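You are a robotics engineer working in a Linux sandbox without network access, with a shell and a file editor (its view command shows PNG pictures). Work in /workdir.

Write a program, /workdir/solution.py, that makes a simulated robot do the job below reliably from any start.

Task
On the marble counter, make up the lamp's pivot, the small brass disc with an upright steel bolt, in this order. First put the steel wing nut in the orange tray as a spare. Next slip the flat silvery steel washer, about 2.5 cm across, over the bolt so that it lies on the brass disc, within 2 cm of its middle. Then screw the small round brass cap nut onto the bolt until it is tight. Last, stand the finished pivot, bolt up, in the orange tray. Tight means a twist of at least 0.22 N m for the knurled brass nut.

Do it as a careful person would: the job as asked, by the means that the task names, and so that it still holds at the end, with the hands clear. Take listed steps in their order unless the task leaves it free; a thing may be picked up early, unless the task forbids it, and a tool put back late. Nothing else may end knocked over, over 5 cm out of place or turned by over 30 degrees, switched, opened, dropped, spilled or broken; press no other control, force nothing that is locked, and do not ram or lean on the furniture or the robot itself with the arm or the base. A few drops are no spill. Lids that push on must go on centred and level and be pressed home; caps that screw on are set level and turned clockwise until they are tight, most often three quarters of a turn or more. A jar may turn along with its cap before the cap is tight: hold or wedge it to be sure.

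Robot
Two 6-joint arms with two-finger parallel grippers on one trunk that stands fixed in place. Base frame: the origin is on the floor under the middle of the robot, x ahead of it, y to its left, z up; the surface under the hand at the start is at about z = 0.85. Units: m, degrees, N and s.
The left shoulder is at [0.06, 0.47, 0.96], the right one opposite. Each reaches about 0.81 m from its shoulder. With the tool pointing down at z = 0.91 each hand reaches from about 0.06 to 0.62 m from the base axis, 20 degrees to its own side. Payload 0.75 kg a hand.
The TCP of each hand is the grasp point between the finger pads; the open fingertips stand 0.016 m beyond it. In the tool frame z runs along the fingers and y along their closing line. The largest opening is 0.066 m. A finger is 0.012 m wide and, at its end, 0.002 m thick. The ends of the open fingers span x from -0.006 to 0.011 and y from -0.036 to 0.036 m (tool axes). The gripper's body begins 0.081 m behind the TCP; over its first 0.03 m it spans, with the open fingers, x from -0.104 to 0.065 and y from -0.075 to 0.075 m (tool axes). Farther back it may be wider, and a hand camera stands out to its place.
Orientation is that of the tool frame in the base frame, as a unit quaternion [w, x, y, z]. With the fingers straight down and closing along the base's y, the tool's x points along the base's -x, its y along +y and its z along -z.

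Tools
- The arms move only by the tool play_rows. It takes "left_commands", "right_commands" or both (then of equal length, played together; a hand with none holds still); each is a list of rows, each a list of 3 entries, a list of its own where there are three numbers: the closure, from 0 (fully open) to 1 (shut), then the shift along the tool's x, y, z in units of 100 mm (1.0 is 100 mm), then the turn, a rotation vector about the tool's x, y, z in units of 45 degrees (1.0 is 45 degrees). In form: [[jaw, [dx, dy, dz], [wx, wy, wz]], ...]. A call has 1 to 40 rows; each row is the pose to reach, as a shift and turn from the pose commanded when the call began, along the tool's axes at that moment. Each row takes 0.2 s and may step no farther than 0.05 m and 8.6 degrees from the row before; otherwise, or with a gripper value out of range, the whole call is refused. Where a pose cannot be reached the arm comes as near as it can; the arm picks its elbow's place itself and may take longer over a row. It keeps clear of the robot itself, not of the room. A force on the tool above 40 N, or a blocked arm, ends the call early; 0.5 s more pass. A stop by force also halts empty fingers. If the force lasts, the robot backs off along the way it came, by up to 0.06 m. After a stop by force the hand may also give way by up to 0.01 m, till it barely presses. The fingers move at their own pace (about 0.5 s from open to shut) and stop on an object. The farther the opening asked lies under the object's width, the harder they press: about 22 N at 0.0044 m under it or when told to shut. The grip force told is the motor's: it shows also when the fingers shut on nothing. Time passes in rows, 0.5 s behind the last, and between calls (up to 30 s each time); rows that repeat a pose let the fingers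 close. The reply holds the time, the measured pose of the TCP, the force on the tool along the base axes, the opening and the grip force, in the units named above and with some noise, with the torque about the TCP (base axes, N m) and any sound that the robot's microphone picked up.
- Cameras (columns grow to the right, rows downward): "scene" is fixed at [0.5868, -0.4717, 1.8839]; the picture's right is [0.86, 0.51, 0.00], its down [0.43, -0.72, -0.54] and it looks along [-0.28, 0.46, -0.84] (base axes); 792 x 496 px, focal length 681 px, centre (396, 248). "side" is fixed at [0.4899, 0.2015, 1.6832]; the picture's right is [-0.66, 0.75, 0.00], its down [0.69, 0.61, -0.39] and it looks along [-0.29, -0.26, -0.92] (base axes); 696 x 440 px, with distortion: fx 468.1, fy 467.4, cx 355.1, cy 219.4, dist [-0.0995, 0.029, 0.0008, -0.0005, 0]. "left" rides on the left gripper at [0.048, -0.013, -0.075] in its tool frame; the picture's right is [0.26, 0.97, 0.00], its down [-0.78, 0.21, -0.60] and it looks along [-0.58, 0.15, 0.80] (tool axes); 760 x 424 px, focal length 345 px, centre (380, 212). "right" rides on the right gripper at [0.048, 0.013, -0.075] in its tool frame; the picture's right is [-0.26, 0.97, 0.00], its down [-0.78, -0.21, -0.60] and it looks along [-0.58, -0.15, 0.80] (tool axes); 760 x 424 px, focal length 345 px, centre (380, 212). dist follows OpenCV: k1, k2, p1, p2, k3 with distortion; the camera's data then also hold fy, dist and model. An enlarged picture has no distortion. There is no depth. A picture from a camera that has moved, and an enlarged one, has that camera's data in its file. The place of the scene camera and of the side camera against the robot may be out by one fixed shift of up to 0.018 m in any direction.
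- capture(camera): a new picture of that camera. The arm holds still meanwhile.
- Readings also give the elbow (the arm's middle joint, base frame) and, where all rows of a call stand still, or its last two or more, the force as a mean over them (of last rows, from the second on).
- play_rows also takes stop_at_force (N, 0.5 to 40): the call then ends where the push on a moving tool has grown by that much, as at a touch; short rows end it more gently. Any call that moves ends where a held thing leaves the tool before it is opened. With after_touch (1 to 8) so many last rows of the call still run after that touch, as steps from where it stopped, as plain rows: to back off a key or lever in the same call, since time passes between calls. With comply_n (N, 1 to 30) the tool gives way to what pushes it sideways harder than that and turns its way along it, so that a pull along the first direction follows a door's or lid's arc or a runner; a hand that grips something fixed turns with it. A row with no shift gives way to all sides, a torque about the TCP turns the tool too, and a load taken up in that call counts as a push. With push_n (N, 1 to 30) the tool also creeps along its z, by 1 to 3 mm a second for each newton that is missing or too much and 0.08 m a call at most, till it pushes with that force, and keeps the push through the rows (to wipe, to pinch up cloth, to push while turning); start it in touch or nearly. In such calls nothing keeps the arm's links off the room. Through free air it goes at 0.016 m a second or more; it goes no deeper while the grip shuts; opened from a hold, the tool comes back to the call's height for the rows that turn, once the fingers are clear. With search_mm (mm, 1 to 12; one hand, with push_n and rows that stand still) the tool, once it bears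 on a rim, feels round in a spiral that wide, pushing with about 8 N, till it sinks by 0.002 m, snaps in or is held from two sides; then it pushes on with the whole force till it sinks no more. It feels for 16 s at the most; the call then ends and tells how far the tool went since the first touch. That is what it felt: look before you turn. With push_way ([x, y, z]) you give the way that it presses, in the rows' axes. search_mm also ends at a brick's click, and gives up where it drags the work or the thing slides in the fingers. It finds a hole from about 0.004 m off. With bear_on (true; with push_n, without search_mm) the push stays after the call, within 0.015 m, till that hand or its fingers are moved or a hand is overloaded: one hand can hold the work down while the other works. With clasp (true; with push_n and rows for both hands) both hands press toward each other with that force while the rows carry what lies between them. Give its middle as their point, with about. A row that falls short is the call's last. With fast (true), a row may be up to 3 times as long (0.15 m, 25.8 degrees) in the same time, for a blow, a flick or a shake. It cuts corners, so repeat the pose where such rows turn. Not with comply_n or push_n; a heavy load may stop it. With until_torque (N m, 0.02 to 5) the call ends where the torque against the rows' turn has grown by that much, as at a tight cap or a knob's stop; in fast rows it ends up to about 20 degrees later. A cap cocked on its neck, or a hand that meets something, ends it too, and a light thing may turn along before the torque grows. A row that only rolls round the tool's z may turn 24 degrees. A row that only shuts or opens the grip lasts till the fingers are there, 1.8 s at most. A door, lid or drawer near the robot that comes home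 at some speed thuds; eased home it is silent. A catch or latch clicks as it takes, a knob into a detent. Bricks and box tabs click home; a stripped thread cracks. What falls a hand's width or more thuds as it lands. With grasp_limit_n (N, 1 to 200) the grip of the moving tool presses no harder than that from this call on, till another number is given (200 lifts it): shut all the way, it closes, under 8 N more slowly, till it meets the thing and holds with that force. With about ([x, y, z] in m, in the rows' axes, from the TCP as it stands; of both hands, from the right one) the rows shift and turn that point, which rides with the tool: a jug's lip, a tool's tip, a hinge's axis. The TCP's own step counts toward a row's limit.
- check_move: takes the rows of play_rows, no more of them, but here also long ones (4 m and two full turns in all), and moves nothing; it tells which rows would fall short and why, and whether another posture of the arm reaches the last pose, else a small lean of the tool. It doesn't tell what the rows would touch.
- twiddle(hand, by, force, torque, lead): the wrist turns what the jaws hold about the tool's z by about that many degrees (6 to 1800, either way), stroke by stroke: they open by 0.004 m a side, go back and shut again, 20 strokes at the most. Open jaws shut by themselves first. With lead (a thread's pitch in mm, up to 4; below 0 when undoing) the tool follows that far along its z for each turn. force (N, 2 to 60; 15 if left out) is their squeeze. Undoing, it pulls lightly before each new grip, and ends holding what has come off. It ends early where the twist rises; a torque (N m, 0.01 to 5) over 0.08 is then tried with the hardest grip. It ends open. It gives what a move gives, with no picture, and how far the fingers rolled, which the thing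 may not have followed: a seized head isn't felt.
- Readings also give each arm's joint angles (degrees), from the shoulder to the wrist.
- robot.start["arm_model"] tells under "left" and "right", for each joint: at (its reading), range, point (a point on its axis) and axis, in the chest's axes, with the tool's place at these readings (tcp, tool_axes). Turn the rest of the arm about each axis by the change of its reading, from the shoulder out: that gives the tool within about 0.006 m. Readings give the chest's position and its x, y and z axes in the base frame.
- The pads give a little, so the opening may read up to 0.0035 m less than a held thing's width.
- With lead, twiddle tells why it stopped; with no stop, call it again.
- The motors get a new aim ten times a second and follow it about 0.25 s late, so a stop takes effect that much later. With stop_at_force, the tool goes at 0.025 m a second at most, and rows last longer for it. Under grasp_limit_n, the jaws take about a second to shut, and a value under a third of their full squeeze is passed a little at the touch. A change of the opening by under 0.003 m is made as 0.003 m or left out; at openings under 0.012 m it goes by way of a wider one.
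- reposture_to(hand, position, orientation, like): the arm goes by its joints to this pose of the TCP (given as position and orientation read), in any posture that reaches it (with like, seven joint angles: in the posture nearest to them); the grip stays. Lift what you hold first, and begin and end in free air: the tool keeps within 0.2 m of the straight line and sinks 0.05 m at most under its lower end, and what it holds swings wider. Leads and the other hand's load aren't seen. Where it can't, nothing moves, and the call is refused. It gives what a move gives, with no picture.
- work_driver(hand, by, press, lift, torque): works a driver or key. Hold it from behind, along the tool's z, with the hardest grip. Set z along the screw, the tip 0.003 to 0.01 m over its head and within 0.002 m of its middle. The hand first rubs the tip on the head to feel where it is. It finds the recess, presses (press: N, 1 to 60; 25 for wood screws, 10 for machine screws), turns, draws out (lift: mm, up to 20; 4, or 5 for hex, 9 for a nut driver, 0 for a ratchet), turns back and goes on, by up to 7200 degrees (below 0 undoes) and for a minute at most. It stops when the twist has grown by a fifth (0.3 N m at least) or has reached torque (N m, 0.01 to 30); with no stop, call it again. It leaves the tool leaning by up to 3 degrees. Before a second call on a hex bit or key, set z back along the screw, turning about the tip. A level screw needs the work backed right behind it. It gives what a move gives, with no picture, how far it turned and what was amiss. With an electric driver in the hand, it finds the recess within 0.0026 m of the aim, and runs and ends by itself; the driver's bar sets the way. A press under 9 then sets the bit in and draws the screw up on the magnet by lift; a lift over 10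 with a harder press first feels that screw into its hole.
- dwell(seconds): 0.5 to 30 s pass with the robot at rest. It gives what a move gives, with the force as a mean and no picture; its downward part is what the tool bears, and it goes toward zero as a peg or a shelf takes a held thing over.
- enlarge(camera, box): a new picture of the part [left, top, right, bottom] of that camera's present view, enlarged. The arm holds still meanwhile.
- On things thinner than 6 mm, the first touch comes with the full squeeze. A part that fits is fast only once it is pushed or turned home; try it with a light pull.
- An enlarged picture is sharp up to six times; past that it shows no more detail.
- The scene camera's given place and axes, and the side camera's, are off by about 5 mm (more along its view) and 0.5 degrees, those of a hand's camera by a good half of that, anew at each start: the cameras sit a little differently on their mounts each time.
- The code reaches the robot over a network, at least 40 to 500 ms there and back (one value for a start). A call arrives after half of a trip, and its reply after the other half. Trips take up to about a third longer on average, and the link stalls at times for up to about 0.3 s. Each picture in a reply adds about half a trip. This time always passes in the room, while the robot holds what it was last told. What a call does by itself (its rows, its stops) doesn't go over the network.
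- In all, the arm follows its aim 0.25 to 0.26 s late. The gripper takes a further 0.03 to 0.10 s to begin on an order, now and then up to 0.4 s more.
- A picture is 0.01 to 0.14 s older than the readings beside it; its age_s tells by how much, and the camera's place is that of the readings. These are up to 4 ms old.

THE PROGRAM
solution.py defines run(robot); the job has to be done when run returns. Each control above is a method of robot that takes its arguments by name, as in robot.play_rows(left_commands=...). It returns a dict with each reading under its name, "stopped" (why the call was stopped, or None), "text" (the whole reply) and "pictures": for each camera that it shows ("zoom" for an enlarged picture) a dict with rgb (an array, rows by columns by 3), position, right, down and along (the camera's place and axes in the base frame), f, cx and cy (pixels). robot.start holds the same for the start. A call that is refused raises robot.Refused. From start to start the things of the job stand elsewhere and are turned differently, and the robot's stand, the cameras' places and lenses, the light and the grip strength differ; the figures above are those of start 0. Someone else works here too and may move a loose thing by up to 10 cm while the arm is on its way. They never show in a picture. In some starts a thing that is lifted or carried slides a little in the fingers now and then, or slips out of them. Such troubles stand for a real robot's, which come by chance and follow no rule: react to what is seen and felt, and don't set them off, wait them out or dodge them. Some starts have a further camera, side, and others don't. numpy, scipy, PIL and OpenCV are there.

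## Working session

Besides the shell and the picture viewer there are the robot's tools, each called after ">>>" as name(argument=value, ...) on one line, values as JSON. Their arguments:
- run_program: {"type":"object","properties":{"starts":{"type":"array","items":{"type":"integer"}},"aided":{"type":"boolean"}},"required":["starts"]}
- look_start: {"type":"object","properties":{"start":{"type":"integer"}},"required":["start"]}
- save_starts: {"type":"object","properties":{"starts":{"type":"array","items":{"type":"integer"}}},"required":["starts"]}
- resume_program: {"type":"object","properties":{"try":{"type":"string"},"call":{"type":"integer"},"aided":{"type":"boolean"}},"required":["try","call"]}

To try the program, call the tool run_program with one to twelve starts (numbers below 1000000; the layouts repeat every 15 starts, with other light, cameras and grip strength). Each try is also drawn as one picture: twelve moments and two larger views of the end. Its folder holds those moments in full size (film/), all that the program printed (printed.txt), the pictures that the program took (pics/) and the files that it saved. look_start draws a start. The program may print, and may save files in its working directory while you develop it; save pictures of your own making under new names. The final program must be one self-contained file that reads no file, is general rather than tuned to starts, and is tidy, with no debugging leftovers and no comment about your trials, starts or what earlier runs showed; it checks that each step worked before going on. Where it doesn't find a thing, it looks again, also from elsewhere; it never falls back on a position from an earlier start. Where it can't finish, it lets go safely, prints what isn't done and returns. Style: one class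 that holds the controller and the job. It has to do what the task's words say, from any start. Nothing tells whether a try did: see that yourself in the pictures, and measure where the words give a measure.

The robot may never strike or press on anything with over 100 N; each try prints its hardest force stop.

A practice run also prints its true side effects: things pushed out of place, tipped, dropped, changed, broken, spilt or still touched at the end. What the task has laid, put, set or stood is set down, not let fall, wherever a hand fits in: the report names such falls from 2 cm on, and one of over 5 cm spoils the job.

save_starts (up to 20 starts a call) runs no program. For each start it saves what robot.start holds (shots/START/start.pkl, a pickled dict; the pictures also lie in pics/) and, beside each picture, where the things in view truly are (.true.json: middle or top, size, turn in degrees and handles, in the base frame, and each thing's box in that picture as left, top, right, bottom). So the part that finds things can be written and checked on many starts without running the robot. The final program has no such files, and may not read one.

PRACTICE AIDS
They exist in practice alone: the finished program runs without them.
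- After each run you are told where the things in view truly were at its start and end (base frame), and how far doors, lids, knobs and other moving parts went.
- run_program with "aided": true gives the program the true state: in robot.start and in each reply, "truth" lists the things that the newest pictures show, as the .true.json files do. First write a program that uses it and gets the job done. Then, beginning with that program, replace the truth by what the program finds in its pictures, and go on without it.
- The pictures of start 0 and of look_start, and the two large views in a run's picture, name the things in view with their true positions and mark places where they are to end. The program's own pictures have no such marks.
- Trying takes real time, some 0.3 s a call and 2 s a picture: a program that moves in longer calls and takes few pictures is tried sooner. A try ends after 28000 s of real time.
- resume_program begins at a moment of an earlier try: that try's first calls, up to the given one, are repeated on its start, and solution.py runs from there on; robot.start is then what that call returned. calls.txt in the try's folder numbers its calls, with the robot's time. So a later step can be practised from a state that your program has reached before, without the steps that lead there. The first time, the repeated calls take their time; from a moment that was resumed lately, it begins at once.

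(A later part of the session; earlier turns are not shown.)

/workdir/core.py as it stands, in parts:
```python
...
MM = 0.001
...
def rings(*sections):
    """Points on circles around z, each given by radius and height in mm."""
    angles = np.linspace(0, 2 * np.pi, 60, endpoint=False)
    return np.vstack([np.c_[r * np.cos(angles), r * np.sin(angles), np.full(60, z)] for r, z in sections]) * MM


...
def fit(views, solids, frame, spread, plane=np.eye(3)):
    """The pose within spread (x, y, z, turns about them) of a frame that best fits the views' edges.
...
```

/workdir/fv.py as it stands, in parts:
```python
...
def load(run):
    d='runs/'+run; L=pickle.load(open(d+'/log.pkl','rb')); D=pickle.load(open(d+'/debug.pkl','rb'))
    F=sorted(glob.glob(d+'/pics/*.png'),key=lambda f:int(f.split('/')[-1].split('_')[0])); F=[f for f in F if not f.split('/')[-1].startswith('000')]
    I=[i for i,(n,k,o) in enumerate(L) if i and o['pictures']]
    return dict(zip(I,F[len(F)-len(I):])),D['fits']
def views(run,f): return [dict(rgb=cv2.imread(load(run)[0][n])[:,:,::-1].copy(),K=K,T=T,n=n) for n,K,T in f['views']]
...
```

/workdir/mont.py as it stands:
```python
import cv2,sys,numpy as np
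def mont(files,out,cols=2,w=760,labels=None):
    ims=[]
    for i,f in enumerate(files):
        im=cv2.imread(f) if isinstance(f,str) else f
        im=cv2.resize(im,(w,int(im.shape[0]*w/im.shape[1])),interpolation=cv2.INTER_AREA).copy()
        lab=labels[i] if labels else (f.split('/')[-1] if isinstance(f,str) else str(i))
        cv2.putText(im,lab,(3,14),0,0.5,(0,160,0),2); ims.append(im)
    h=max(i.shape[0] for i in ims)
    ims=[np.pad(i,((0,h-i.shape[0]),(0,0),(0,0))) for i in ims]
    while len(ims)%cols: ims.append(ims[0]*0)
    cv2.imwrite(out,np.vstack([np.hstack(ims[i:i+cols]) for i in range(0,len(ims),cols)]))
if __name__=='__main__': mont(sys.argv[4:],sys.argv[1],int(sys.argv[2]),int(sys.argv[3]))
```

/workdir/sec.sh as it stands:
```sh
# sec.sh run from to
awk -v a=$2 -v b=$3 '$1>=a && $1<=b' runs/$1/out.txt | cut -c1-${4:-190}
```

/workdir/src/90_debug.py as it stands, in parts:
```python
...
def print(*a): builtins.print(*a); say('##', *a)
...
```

View /workdir/v/a.jpg

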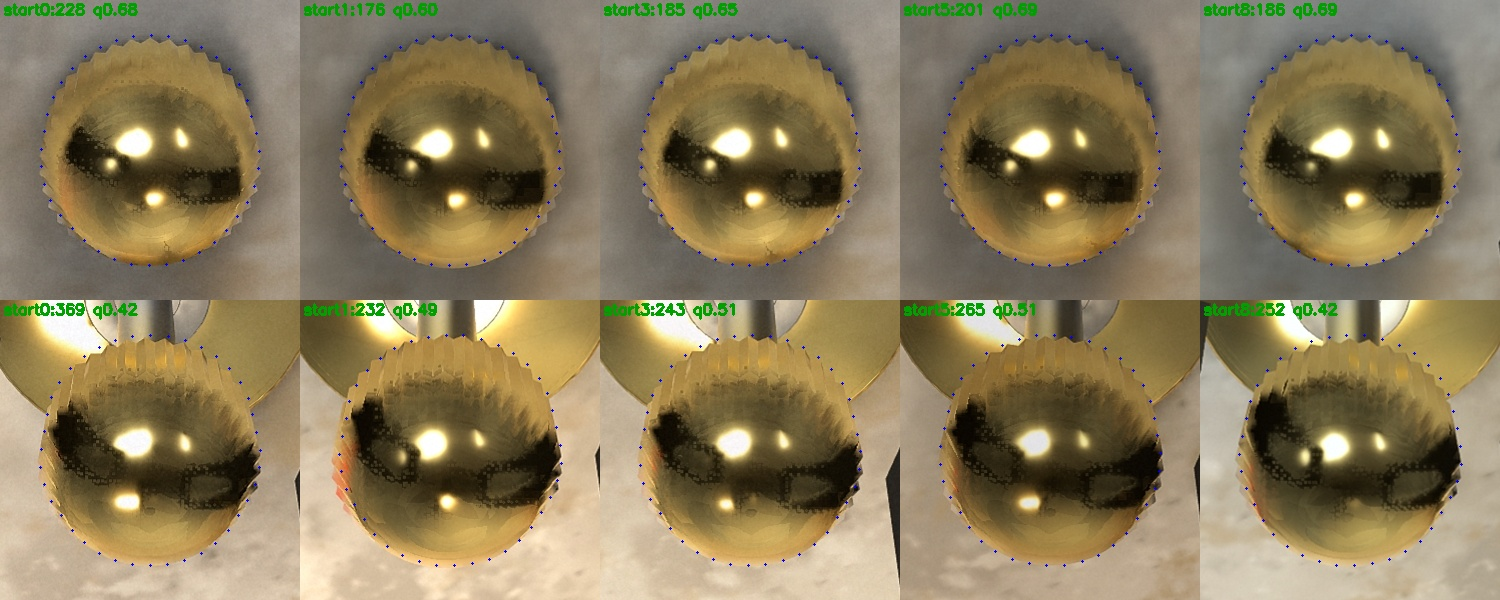

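```bash
cd /workdir && sh sec.sh 017_start0 895 1101 170 | grep -v 'sight x'; grep -h -A1 'sight x1 pivot.*cap@' runs/017_start0/out.txt | grep -B1 nut_height | grep -v '^--' | paste - - | awk '{print $1,$(NF-8),$(NF-7),$NF}' | tr '\n' ';'
```

```text
898   settle x2 miss(-0.2 -0.4 0.3) L tips(435.0 132.5 49.7) z(-0.2 0.1) r-2 lag(-0 2 -6) F(5 -4 7) w44.2
900   lower x2 miss(-0.2 -0.7 -0.0) L tips(435.1 132.7 44.0) z(-0.1 -0.1) r-2 lag(-1 1 -6) F(3 -4 6) w44.2 
901   set_opening x1 L tips(434.9 132.6 43.8) z(-0.1 -0.1) r-2 lag(-1 1 -6) F(2 -1 7) w26.3 grip22
906  travel x5 L tips(391.4 195.5 108.9) z(-17.9 -37.3) r5 lag(0 0 10) F(18 -7 -1) w26.3 piv@(394 186 108) t43 y-177
909  sight_hold x1 q0.90/0.75 hold(1.9 -0.0 61.0) up(-0.1 0.0) piv@(394 186 108) t43 y-177
912  settle x3 miss(-0.2 -0.1 -1.4) L tips(392.2 196.1 111.4) z(-17.3 -38.1) r5 lag(-1 1 6) F(14 -6 1) w26.3
916  travel x4 R tips(347.1 99.4 113.0) z(19.4 40.5) r-2 lag(0 5 -4) F(-8 -17 -1) w66.1 
920  settle x2 miss(2.2 0.2 -0.0) R tips(354.7 123.6 82.3) z(19.1 40.7) r-0 lag(2 3 -3) F(-10 -20 -1) w66.1
923  settle x1 miss(0.9 -0.3 -1.8) R tips(369.1 150.3 56.8) z(19.1 40.9) r-0 lag(1 0 -3) F(-13 -23 -1) w66.1
927  settle x2 miss(0.8 1.3 -0.4) R tips(379.0 168.4 34.9) z(19.1 40.7) r-1 lag(0 1 -4) F(-14 -27 0) w66.1
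930  sight_hold x1 q0.90/0.72 hold(1.9 -0.0 61.2) up(1.0 0.0) piv@(388 192 102) t43 y-176
940  settle x8 miss(-1.6 1.3 0.1) L tips(388.8 183.6 98.6) z(-18.5 -37.5) r5 lag(-0 1 0) F(6 -4 2) w26.3
943  sight_hold x1 q0.89/0.77 hold(1.7 -0.0 61.8) up(1.0 0.0) piv@(385 178 88) t43 y-177
950  settle x5 miss(-0.0 -0.2 0.7) L tips(384.6 177.6 91.9) z(-18.7 -37.4) r5 lag(1 -1 -3) F(-5 3 1) w26.3
952  settle x2 miss(-0.1 0.6 -0.2) L tips(382.0 171.3 86.2) z(-19.1 -36.9) r5 lag(1 -0 -4) F(-3 3 2) w26.3
960  settle x8 miss(1.0 0.3 0.7) L tips(384.7 179.4 77.1) z(-18.9 -37.1) r6 lag(2 -1 -1) F(-15 7 -3) w26.3
961  set_opening x1 R tips(380.1 168.8 32.0) z(19.1 40.7) r-1 lag(-1 0 -1) F(-6 -14 -0) w62.4 grip22
976  set_opening x1 R tips(381.3 168.3 30.3) z(19.1 40.4) r-1 lag(-2 1 0) F(2 1 2) w66.1 grip0
980  settle x4 miss(-1.5 -0.3 -0.1) L tips(383.3 172.1 86.1) z(-18.7 -37.4) r5 lag(-1 0 11) F(17 -6 -2) w26.3
988  settle x8 miss(-1.6 0.8 -2.7) L tips(388.0 180.2 99.6) z(-18.2 -37.6) r5 lag(-0 1 3) F(8 -4 1) w26.3
991  settle x3 miss(0.1 -0.3 -0.8) L tips(390.9 190.5 108.7) z(-18.8 -37.4) r4 lag(4 0 13) F(-4 0 -10) w26.3
992  settle x1 miss(-3.5 -4.7 -2.7) R tips(350.6 108.9 105.4) z(19.1 40.7) r-1 lag(-1 -2 20) F(12 22 -1) w66.1
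997  travel x5 R tips(252.7 -376.6 159.7) z(-0.4 0.8) r-24 lag(-3 -3 0) F(11 7 3) w66.1 
997  ## Twist on the nut (N m): [0.2  0.26 0.32 0.26 0.24 0.19 0.13 0.12 0.24 0.33 0.23 0.17 0.12 0.14]
997  > clear_hands  t2314
997   > put left t2314
999    travel x2 L tips(408.8 139.9 78.3) z(-0.9 1.0) r2 lag(3 -1 -1) F(-14 15 -5) w26.3 piv@(402 146 55) t2 y-133
1002    sight_hold x1 q0.88/0.73 hold(2.0 0.2 61.1) up(2.1 -0.0) piv@(402 146 56) t2 y-133
1004    settle x2 miss(0.6 -0.3 -0.9) L tips(411.7 137.8 54.9) z(-1.5 1.6) r2 lag(5 -0 -1) F(-11 9 -1) w26.3
1007    sight_hold x1 q0.83/0.73 hold(2.2 0.3 61.2) up(2.4 -0.0) piv@(412 141 41) t1 y-132
1015    settle x8 miss(1.0 -0.0 0.8) L tips(411.5 137.1 48.4) z(-1.9 2.0) r1 lag(2 -1 0) F(-14 15 -4) w26.3
1017    lower x2 miss(0.4 0.4 -0.5) L tips(412.1 136.7 45.7) z(-1.9 2.0) r1 lag(3 -1 -2) F(-13 11 -1) w26.3 piv@(412 140 31) t2 y-132
1018    set_opening x1 L tips(413.3 135.5 45.6) z(-1.6 1.6) r1 lag(2 1 -2) F(-3 2 2) w44.2 grip0
1020    travel x2 L tips(411.7 132.6 100.2) z(-1.7 1.8) r2 lag(3 1 -0) F(-14 14 -6) w44.2 
1023 ## Done: screw the cap nut tight.
1023 > stow_pivot  t2372
1023  > find tray t2372
1023  > find tray pivot t2372
1023  > pick left pivot 20 t2372
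1024   travel x1 L tips(401.0 144.8 104.3) z(14.2 -14.1) r1 lag(0 3 8) F(11 -14 2) w44.2 
1031   settle x4 miss(0.5 -0.5 1.2) L tips(406.0 142.9 79.9) z(14.2 -13.9) r1 lag(2 -1 -3) F(-12 11 -4) w44.2
1036   settle x2 miss(-0.2 0.9 -2.1) L tips(412.7 135.8 60.1) z(14.3 -14.3) r2 lag(0 2 -7) F(1 -1 6) w44.2
1042   settle x3 miss(0.1 -0.2 -0.0) L tips(415.5 133.4 52.1) z(14.0 -13.8) r2 lag(2 -2 -1) F(-11 13 -2) w44.2
1046   lower x4 miss(0.4 1.1 -0.7) L tips(415.2 132.1 46.7) z(14.4 -14.2) r2 lag(1 3 -6) F(3 -4 6) w44.2 
1047   set_opening x1 L tips(415.2 132.5 46.4) z(14.2 -14.3) r2 lag(1 2 -6) F(0 -1 6) w26.3 grip22
1047  > put left tray t2410
1053   travel x6 L tips(341.3 -57.0 83.7) z(11.8 -15.7) r-9 lag(2 -3 2) F(-11 25 -7) w26.3 piv@(338 -49 66) t2 y-142
1056   sight_hold x1 q0.75/0.53 hold(23.9 -0.1 57.9) up(-19.6 -0.0) piv@(338 -49 66) t2 y-142
1065   settle x8 miss(0.4 -1.6 5.3) L tips(342.0 -57.9 72.2) z(10.9 -15.1) r-10 lag(0 -2 13) F(-2 6 -6) w26.3
1068   sight_hold x1 q0.71/0.57 hold(23.2 0.5 58.4) up(-20.7 0.0) piv@(339 -51 56) t1 y-141
1077   settle x8 miss(0.9 -0.5 -1.1) L tips(339.8 -57.4 74.0) z(11.7 -16.6) r-10 lag(2 -1 21) F(4 -8 -3) w26.3
1090   lower x13 miss(0.5 0.3 -0.7) L tips(340.2 -58.2 50.6) z(11.9 -16.8) r-10 lag(-0 -0 -6) F(0 -2 6) w26.3 piv@(338 -51 34) t0 y-141
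1091   set_opening x1 L tips(340.5 -58.7 50.1) z(12.1 -17.0) r-11 lag(-1 0 -6) F(3 -6 7) w44.2 grip0
1093   travel x2 L tips(329.6 -43.0 100.8) z(12.2 -16.9) r-10 lag(-1 1 18) F(13 -23 4) w44.2 
1097 ## Done: stand the pivot in the tray.
1097 > withdraw  t2516
1097  > clear_hands  t2516
1101  travel x4 L tips(247.9 376.8 161.8) z(0.0 -0.2) r-27 lag(2 3 -2) F(10 -7 4) w44.2 
1101 real time 2523 clock 1359.0
368 172 66) 56.4;379 174 67) 51.3;407 173 65) 54.7;418 173 65) 54.4;429 172 64) 53.7;440 172 63) 53.2;451 170 63) 52.1;493 167 62) 53.1;518 164 62) 51.6;559 163 62) 51.5;586 159 61) 51.4;628 152 61) 50.5;650 151 60) 49.9;661 151 60) 49.8;796 140 60) 50.3;820 137 59) 48.4;856 136 59) 48.5;879 134 59) 48.5;
```

View /workdir/runs/017_start0/film.png

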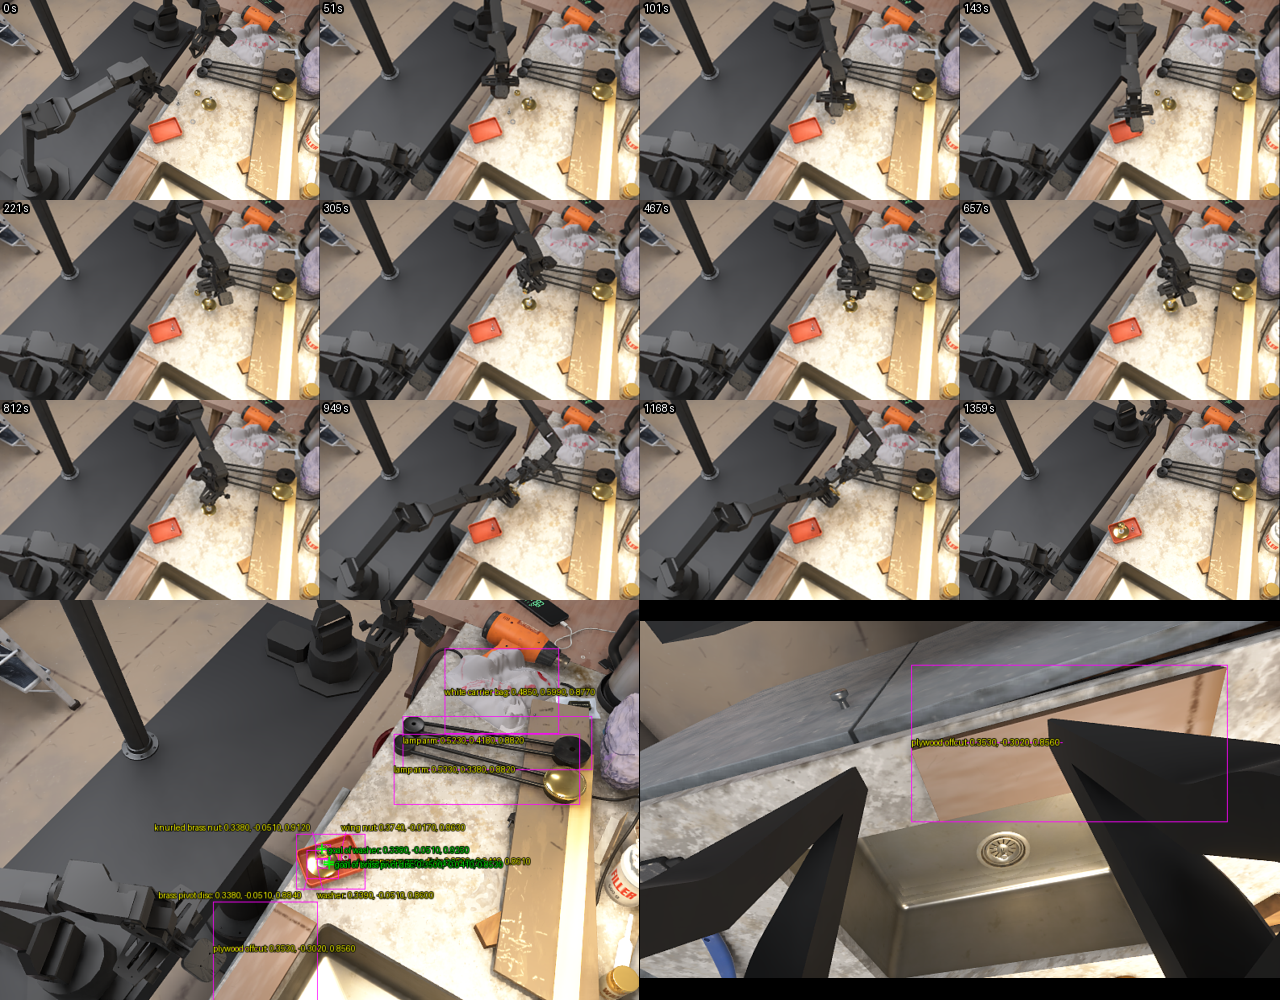

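```bash
cd /workdir && sh sec.sh 017_start6 118 130 170; sh sec.sh 017_start6 344 358 170 | head -12; python3 - <<'EOF'
import pickle,numpy as np
np.set_printoptions(precision=3,suppress=True)
D=pickle.load(open('runs/017_start6/debug.pkl','rb')); S=pickle.loads(D['states'][358]); print({k:v[:3,3] for k,v in S['things'].items()})
L=pickle.load(open('runs/017_start0/log.pkl','rb')); last=None
for i,(n,k,o) in enumerate(L):
    T={t['name']:t for t in o.get('truth',[]) if 'centre' in t}
    if i>780 and 'knurled brass nut' in T and 'brass pivot disc' in T:
        a,b=T['knurled brass nut'],T['brass pivot disc']; r=(a['yaw']-b['yaw'])%360
        if b['tilt']<5 and r!=last: print(i,r,end='; '); last=r
print(a)
EOF
```

```text
119   press x1 -4 L tips(288.3 170.7 -0.1) z(0.4 -0.3) r6 lag(-3 -1 -8) F(2 0 16) w37.6
119   lower x6 miss(-0.8 0.6 -2.4) L tips(288.3 170.7 -0.1) z(0.4 -0.3) r6 lag(-3 -1 -8) F(2 0 16) w37.6 
120   set_opening x1 L tips(288.1 170.0 -0.0) z(0.5 -0.4) r6 lag(-3 0 -8) F(2 -1 15) w22.7 grip29
120  > put left pivot t299
123   travel x3 L tips(371.0 129.0 77.2) z(0.2 0.2) r-4 lag(1 -0 -1) F(-13 12 -3) w22.7 was@(367 127 79) t1 y159
126   sight_hold x1 q0.70/0.88 hold(5.2 0.1 15.4) up(-15.3 0.0) was@(367 127 79) t1 y159
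127   sight x1 pivot q0.73/0.75 at(372.4 128.6) moved(0.0 -0.1) piv@(369 126 30) t0 y-94
127   settle x0 miss(3.1 -1.7 -8.8) L tips(371.0 128.5 77.8) z(0.4 0.3) r-4 lag(1 0 -1) F(-12 12 -3) w22.7
127 ## Trouble: row 1 steps farther than a row can; nothing moved.
127 > clear_hands  t321
127  > put left t321
130   travel x3 L tips(289.4 129.2 32.3) z(7.7 -13.1) r4 lag(-1 -0 -1) F(5 -5 4) w22.7 was@(285 127 34) t15 y144
344  sight RAISED q0.40/0.85
344 ## Trouble: the pivot is not where it was expected.
344 > clear_hands  t904
345  set_opening x1 L tips(377.5 122.5 66.3) z(-0.1 0.1) r0 lag(0 -2 -0) F(-10 11 -3) w43.5 grip0
347  travel x2 L tips(377.3 124.1 98.3) z(-0.1 0.4) r0 lag(0 -2 2) F(-7 8 -4) w43.5 
349 > run_nut_down  t915
349  > find pivot t915
352   travel x3 L tips(252.5 380.2 160.1) z(-0.2 -0.4) r-25 lag(-3 -0 -0) F(9 -5 3) w43.5 
354   travel x2 R tips(285.2 -162.6 167.8) z(-7.9 0.4) r-52 lag(-0 3 -3) F(-10 -14 -7) w65.9 
358 ## Trouble: the pivot is out of reach.
358 > clear_hands  t941
358 > run_nut_down  t941
{'tray': array([ 0.413, -0.07 ,  0.   ]), 'pivot': array([ 0.66 , -0.008,  0.   ]), 'wing nut': array([ 0.406, -0.098,  0.003])}
781 318.0; 814 81.0; 818 82.0; 871 81.0; 877 82.0; 902 81.0; 999 69.0; 1003 70.0; 1004 69.0; {'name': 'knurled brass nut', 'centre': [0.338, -0.051, 0.912], 'size': [0.028, 0.028, 0.019], 'yaw': -72.0, 'tilt': 0, 'foot_top_z': [0.903, 0.922]}
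```

```bash
cd /workdir && grep -h 'sight_hold.*was@' runs/017_start*/out.txt | awk '{print $4,$5,$6,$7,$8,$(NF-1)}' | tr '\n' ';'; echo; grep -h 'sight_hold.*win@' runs/017_start*/out.txt | awk '{print $4,$5,$6,$7,$8,$(NF-1)}' | tr '\n' ';'; echo;  grep -h 'sight_hold.*cap@' runs/017_start*/out.txt | awk '{print $4,$5,$6,$7,$(NF-1)}' | tr '\n' ';'; python3 fv.py 017_start6:126,133 017_start2:130,141
```

```text
q0.83/0.87 hold(3.6 0.1 15.7) up(-0.8 t0;q0.82/0.88 hold(3.3 0.3 16.3) up(1.1 t1;q0.88/0.88 hold(2.8 0.4 17.4) up(2.8 t1;q0.84/0.87 hold(3.2 0.3 16.6) up(0.6 t3;q0.86/0.87 hold(3.5 0.1 17.7) up(-1.4 t1;q0.83/0.87 hold(3.9 0.1 17.7) up(-2.3 t0;q0.81/0.82 hold(2.4 0.1 17.0) up(2.8 t1;q0.77/0.88 hold(2.2 0.5 17.5) up(0.1 t2;q0.81/0.88 hold(2.5 0.2 16.7) up(0.4 t1;q0.91/0.82 hold(3.2 -0.0 16.8) up(1.6 t1;q0.91/0.87 hold(4.5 0.1 14.4) up(-0.9 t2;q0.84/0.83 hold(2.9 0.2 17.3) up(1.3 t2;q0.84/0.84 hold(3.2 0.2 16.9) up(0.3 t2;q0.83/0.81 hold(3.0 0.2 16.2) up(0.6 t1;q0.85/0.80 hold(2.9 0.1 16.3) up(0.3 t1;q0.70/0.88 hold(5.2 0.1 15.4) up(-15.3 t1;q0.90/0.85 hold(4.3 0.2 15.8) up(-1.6 t15;q0.92/0.88 hold(3.3 0.3 17.4) up(-0.3 t1;q0.85/0.86 hold(3.4 0.1 14.5) up(-0.7 t1;q0.85/0.87 hold(2.5 0.2 17.4) up(1.8 t0;q0.86/0.88 hold(5.3 0.3 15.0) up(-1.6 t1;q0.84/0.89 hold(4.7 0.3 15.9) up(0.3 t0;
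q0.62/0.88 hold(4.4 -0.1 17.6) up(-9.6 t1;q0.60/0.86 hold(5.3 -0.2 16.9) up(-10.8 t1;q0.72/0.61 hold(-0.7 0.1 16.8) up(18.3 t1;q0.71/0.53 hold(-1.1 0.1 16.9) up(18.6 t2;q0.62/0.62 hold(9.6 0.2 18.0) up(-31.9 t1;q0.59/0.69 hold(10.1 0.4 16.9) up(-30.2 t2;q0.62/0.93 hold(3.5 0.1 17.5) up(-0.3 t2;q0.60/0.80 hold(3.6 0.1 16.8) up(-0.3 t1;q0.66/0.88 hold(4.6 -0.4 15.2) up(-1.7 t1;q0.68/0.89 hold(5.1 -0.4 14.4) up(-2.2 t2;q0.65/0.69 hold(3.1 0.0 19.1) up(-1.0 t1;q0.65/0.79 hold(3.7 0.1 18.1) up(-1.1 t0;q0.63/0.65 hold(6.7 0.0 18.3) up(-28.3 t1;q0.65/0.55 hold(6.5 0.0 18.7) up(-28.5 t1;q0.69/0.34 hold(2.1 0.0 18.0) up(-1.0 t0;q0.73/0.32 hold(2.2 0.0 18.4) up(-1.1 t1;
q0.45/0.65 hold(1.1 0.3 19.1) t1;q0.34/0.70 hold(1.1 0.3 19.1) t0;q0.61/0.67 hold(0.8 0.6 20.2) t1;q0.64/0.67 hold(0.9 0.4 20.1) t1;q0.56/0.42 hold(-0.4 0.4 16.7) t0;q0.59/0.43 hold(-0.4 0.4 16.8) t0;q0.59/0.53 hold(0.7 0.3 17.5) t1;q0.57/0.55 hold(0.8 0.4 17.5) t0;q0.58/0.48 hold(1.4 0.4 17.7) t1;q0.64/0.52 hold(1.1 0.7 18.1) t1;q0.50/0.48 hold(0.3 0.2 18.4) t1;q0.52/0.48 hold(0.0 0.5 18.4) t0;q0.50/0.50 hold(0.3 0.4 19.9) t1;q0.61/0.52 hold(0.4 0.4 19.9) t1;q0.57/0.45 hold(-0.4 0.4 18.3) t0;q0.54/0.47 hold(-0.7 0.4 18.5) t0;q0.58/0.48 hold(0.2 0.5 19.5) t1;q0.62/0.55 hold(-0.1 0.5 19.6) t1;q0.52/0.47 hold(0.4 0.3 16.3) t1;q0.45/0.47 hold(0.4 0.4 16.5) t0;
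```

View /workdir/v/a.jpg

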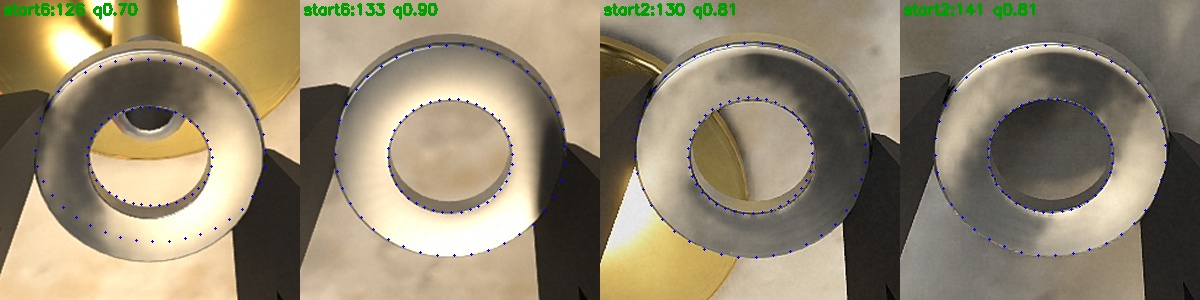

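```bash
cd /workdir && cat > t1.py <<'EOF'
from fv import *
A=[rings((11.85, 2.1)), rings((6.4, 2.1))]
B=A+[rings((11.95,0.2),(11.95,2.0)), rings((6.35,0.2))]
def hold_fit(v,solids,F,P,tilt):
    best=max((fit([v],solids,F,s,P) for s in ([2*MM,0,3*MM],[4*MM,0,6*MM,0,tilt])),key=lambda r:r[1])
    return fit([v],solids,fit([v],solids,best[0],[MM,0.7*MM,2*MM],P)[0],[MM,0,2*MM,0,tilt/4],P)
for s in (0,1,2,3,5,6,8,10):
    run=f'017_start{s}'; F0=None
    for f in load(run)[1]:
        if len(f['spread'])==5 and f['spread'][0]==4*MM and len(f['solids'])==2:
            v=views(run,f)[0]; P=f['plane']; print(s,f['at'],end=': ')
            for M in (A,B):
                F,q,_=hold_fit(v,[m-[0,0,.0012] for m in M],f['frame'],P,15)
                rel=P.T@(F[:3,3]-v['T'][:3,3])*1000+[48,-13,-75]
                print('(%.1f %.1f %.1f) t%.1f q%.2f'%(*rel,np.degrees(np.arcsin((P.T@F[:3,2])[0])),q),end=' | ')
            print()
EOF
python3 t1.py
```

```text
0 174: (2.3 3.5 20.1) t-1.0 q0.83 | (2.6 3.5 19.7) t-2.8 q0.72 | 
0 181: (2.6 3.5 19.9) t2.2 q0.82 | (1.8 3.9 21.4) t-0.7 q0.74 | 
1 124: (3.3 0.1 13.1) t0.3 q0.87 | (2.5 0.2 13.8) t-3.5 q0.74 | 
1 130: (3.1 0.2 13.4) t0.7 q0.84 | (2.9 0.2 13.7) t0.3 q0.71 | 
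2 130: (4.1 -3.3 15.2) t2.9 q0.82 | (4.2 -3.0 15.2) t-0.8 q0.72 | 
2 137: (3.2 -2.8 16.8) t2.0 q0.78 | (3.7 -3.0 15.6) t-0.4 q0.67 | 
2 141: (4.2 -3.0 14.9) t1.0 q0.81 | (3.3 -2.8 16.6) t1.3 q0.62 | 
2 335: (5.1 -3.2 14.6) t1.5 q0.91 | (5.2 -3.1 14.9) t-0.2 q0.75 | 
2 341: (6.4 -3.3 12.1) t-0.9 q0.92 | (6.2 -3.3 12.9) t-1.5 q0.76 | 
3 129: (-0.4 0.8 17.3) t0.7 q0.84 | (0.4 0.8 16.1) t-2.0 q0.72 | 
3 135: (-0.3 0.9 17.3) t0.3 q0.84 | (-0.2 0.9 17.3) t-0.6 q0.74 | 
5 145: (0.1 -1.9 16.2) t-0.3 q0.81 | (0.9 -2.0 15.1) t-1.8 q0.73 | 
5 151: (-0.2 -1.8 16.8) t0.3 q0.85 | (0.4 -1.9 15.7) t-2.8 q0.73 | 
6 126: (7.6 -1.6 15.3) t1.2 q0.86 | (7.3 -1.8 15.8) t-2.8 q0.74 | 
6 133: (7.6 -1.6 15.4) t-1.9 q0.90 | (8.0 -1.8 14.6) t-3.3 q0.82 | 
6 139: (6.6 -1.3 17.4) t0.4 q0.93 | (6.7 -1.4 17.0) t-2.0 q0.76 | 
6 183: (6.6 -1.6 15.2) t1.2 q0.87 | (5.9 -1.6 16.5) t-1.1 q0.75 | 
6 190: (5.9 -1.7 16.8) t1.7 q0.85 | (6.3 -1.7 15.5) t-5.0 q0.72 | 
8 129: (6.7 0.4 8.7) t-3.1 q0.84 | (5.6 0.6 10.4) t-6.1 q0.72 | 
8 135: (5.8 0.7 10.5) t0.3 q0.84 | (5.5 0.7 11.2) t-1.0 q0.75 | 
10 140: (0.5 3.0 17.9) t-1.5 q0.86 | (0.6 2.9 17.7) t-2.3 q0.75 | 
10 145: (0.6 2.9 17.8) t-2.2 q0.84 | (0.5 2.9 18.1) t-2.4 q0.74 | 
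```

```bash
cd /workdir && cat > tq.py <<'EOF'
import pickle,numpy as np,sys
for run in sys.argv[1:]:
    L=pickle.load(open(f'runs/{run}/log.pkl','rb')); print(run,end=': ')
    for l in open(f'runs/{run}/out.txt'):
        if ' stroke x' in l:
            i=int(l.split()[0]); o=L[i-1][2]; T={t['name']:t for t in o.get('truth',[]) if 'centre' in t}
            a,b=T.get('knurled brass nut'),T.get('brass pivot disc')
            print('%d z%.0f r%d p%d T%.2f/%.2f'%(i,(a['centre'][2]-.85)*1000,(a['yaw']-b['yaw'])%360,b['yaw'],L[i-2][2]['left_wrist_torque'][2],o['left_wrist_torque'][2]) if a and b else i,end='; ')
    print()
EOF
python3 tq.py 017_start0 017_start1 017_start8
```

```text
017_start0: 344 z66 r103 p17 T0.06/0.01; 375 z65 r148 p11 T0.11/0.08; 403 z64 r37 p121 T0.12/0.02; 414 z64 r8 p147 T0.10/0.09; 425 z64 r222 p-72 T0.11/0.12; 436 z63 r16 p133 T0.13/0.12; 447 z62 r237 p-88 T0.10/0.13; 514 z61 r346 p10 T0.07/0.04; 582 z61 r192 p5 T0.05/0.05; 646 z59 r269 p129 T0.08/0.04; 657 z59 r228 p169 T0.11/0.09; 816 z59 r81 p155 T0.25/0.13; 875 z59 r81 p5 T0.14/0.24; 
017_start1: 216 z66 r177 p-67 T0.02/0.01; 248 z65 r218 p-68 T-0.01/0.00; 309 z64 r42 p-51 T-0.01/0.01; 370 z63 r125 p73 T0.03/0.03; 430 z62 r179 p-131 T0.04/0.00; 486 z60 r231 p26 T0.03/-0.01; 548 z60 r56 p52 T0.03/0.05; 
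017_start8: 232 z66 r23 p86 T0.04/0.05; 269 z65 r62 p84 T0.07/0.08; 325 z64 r261 p86 T0.08/0.08; 380 z63 r99 p88 T0.06/0.10; 436 z62 r217 p165 T0.05/0.07; 497 z61 r318 p-91 T0.06/0.05; 557 z61 r162 p-92 T0.03/0.06; 
```

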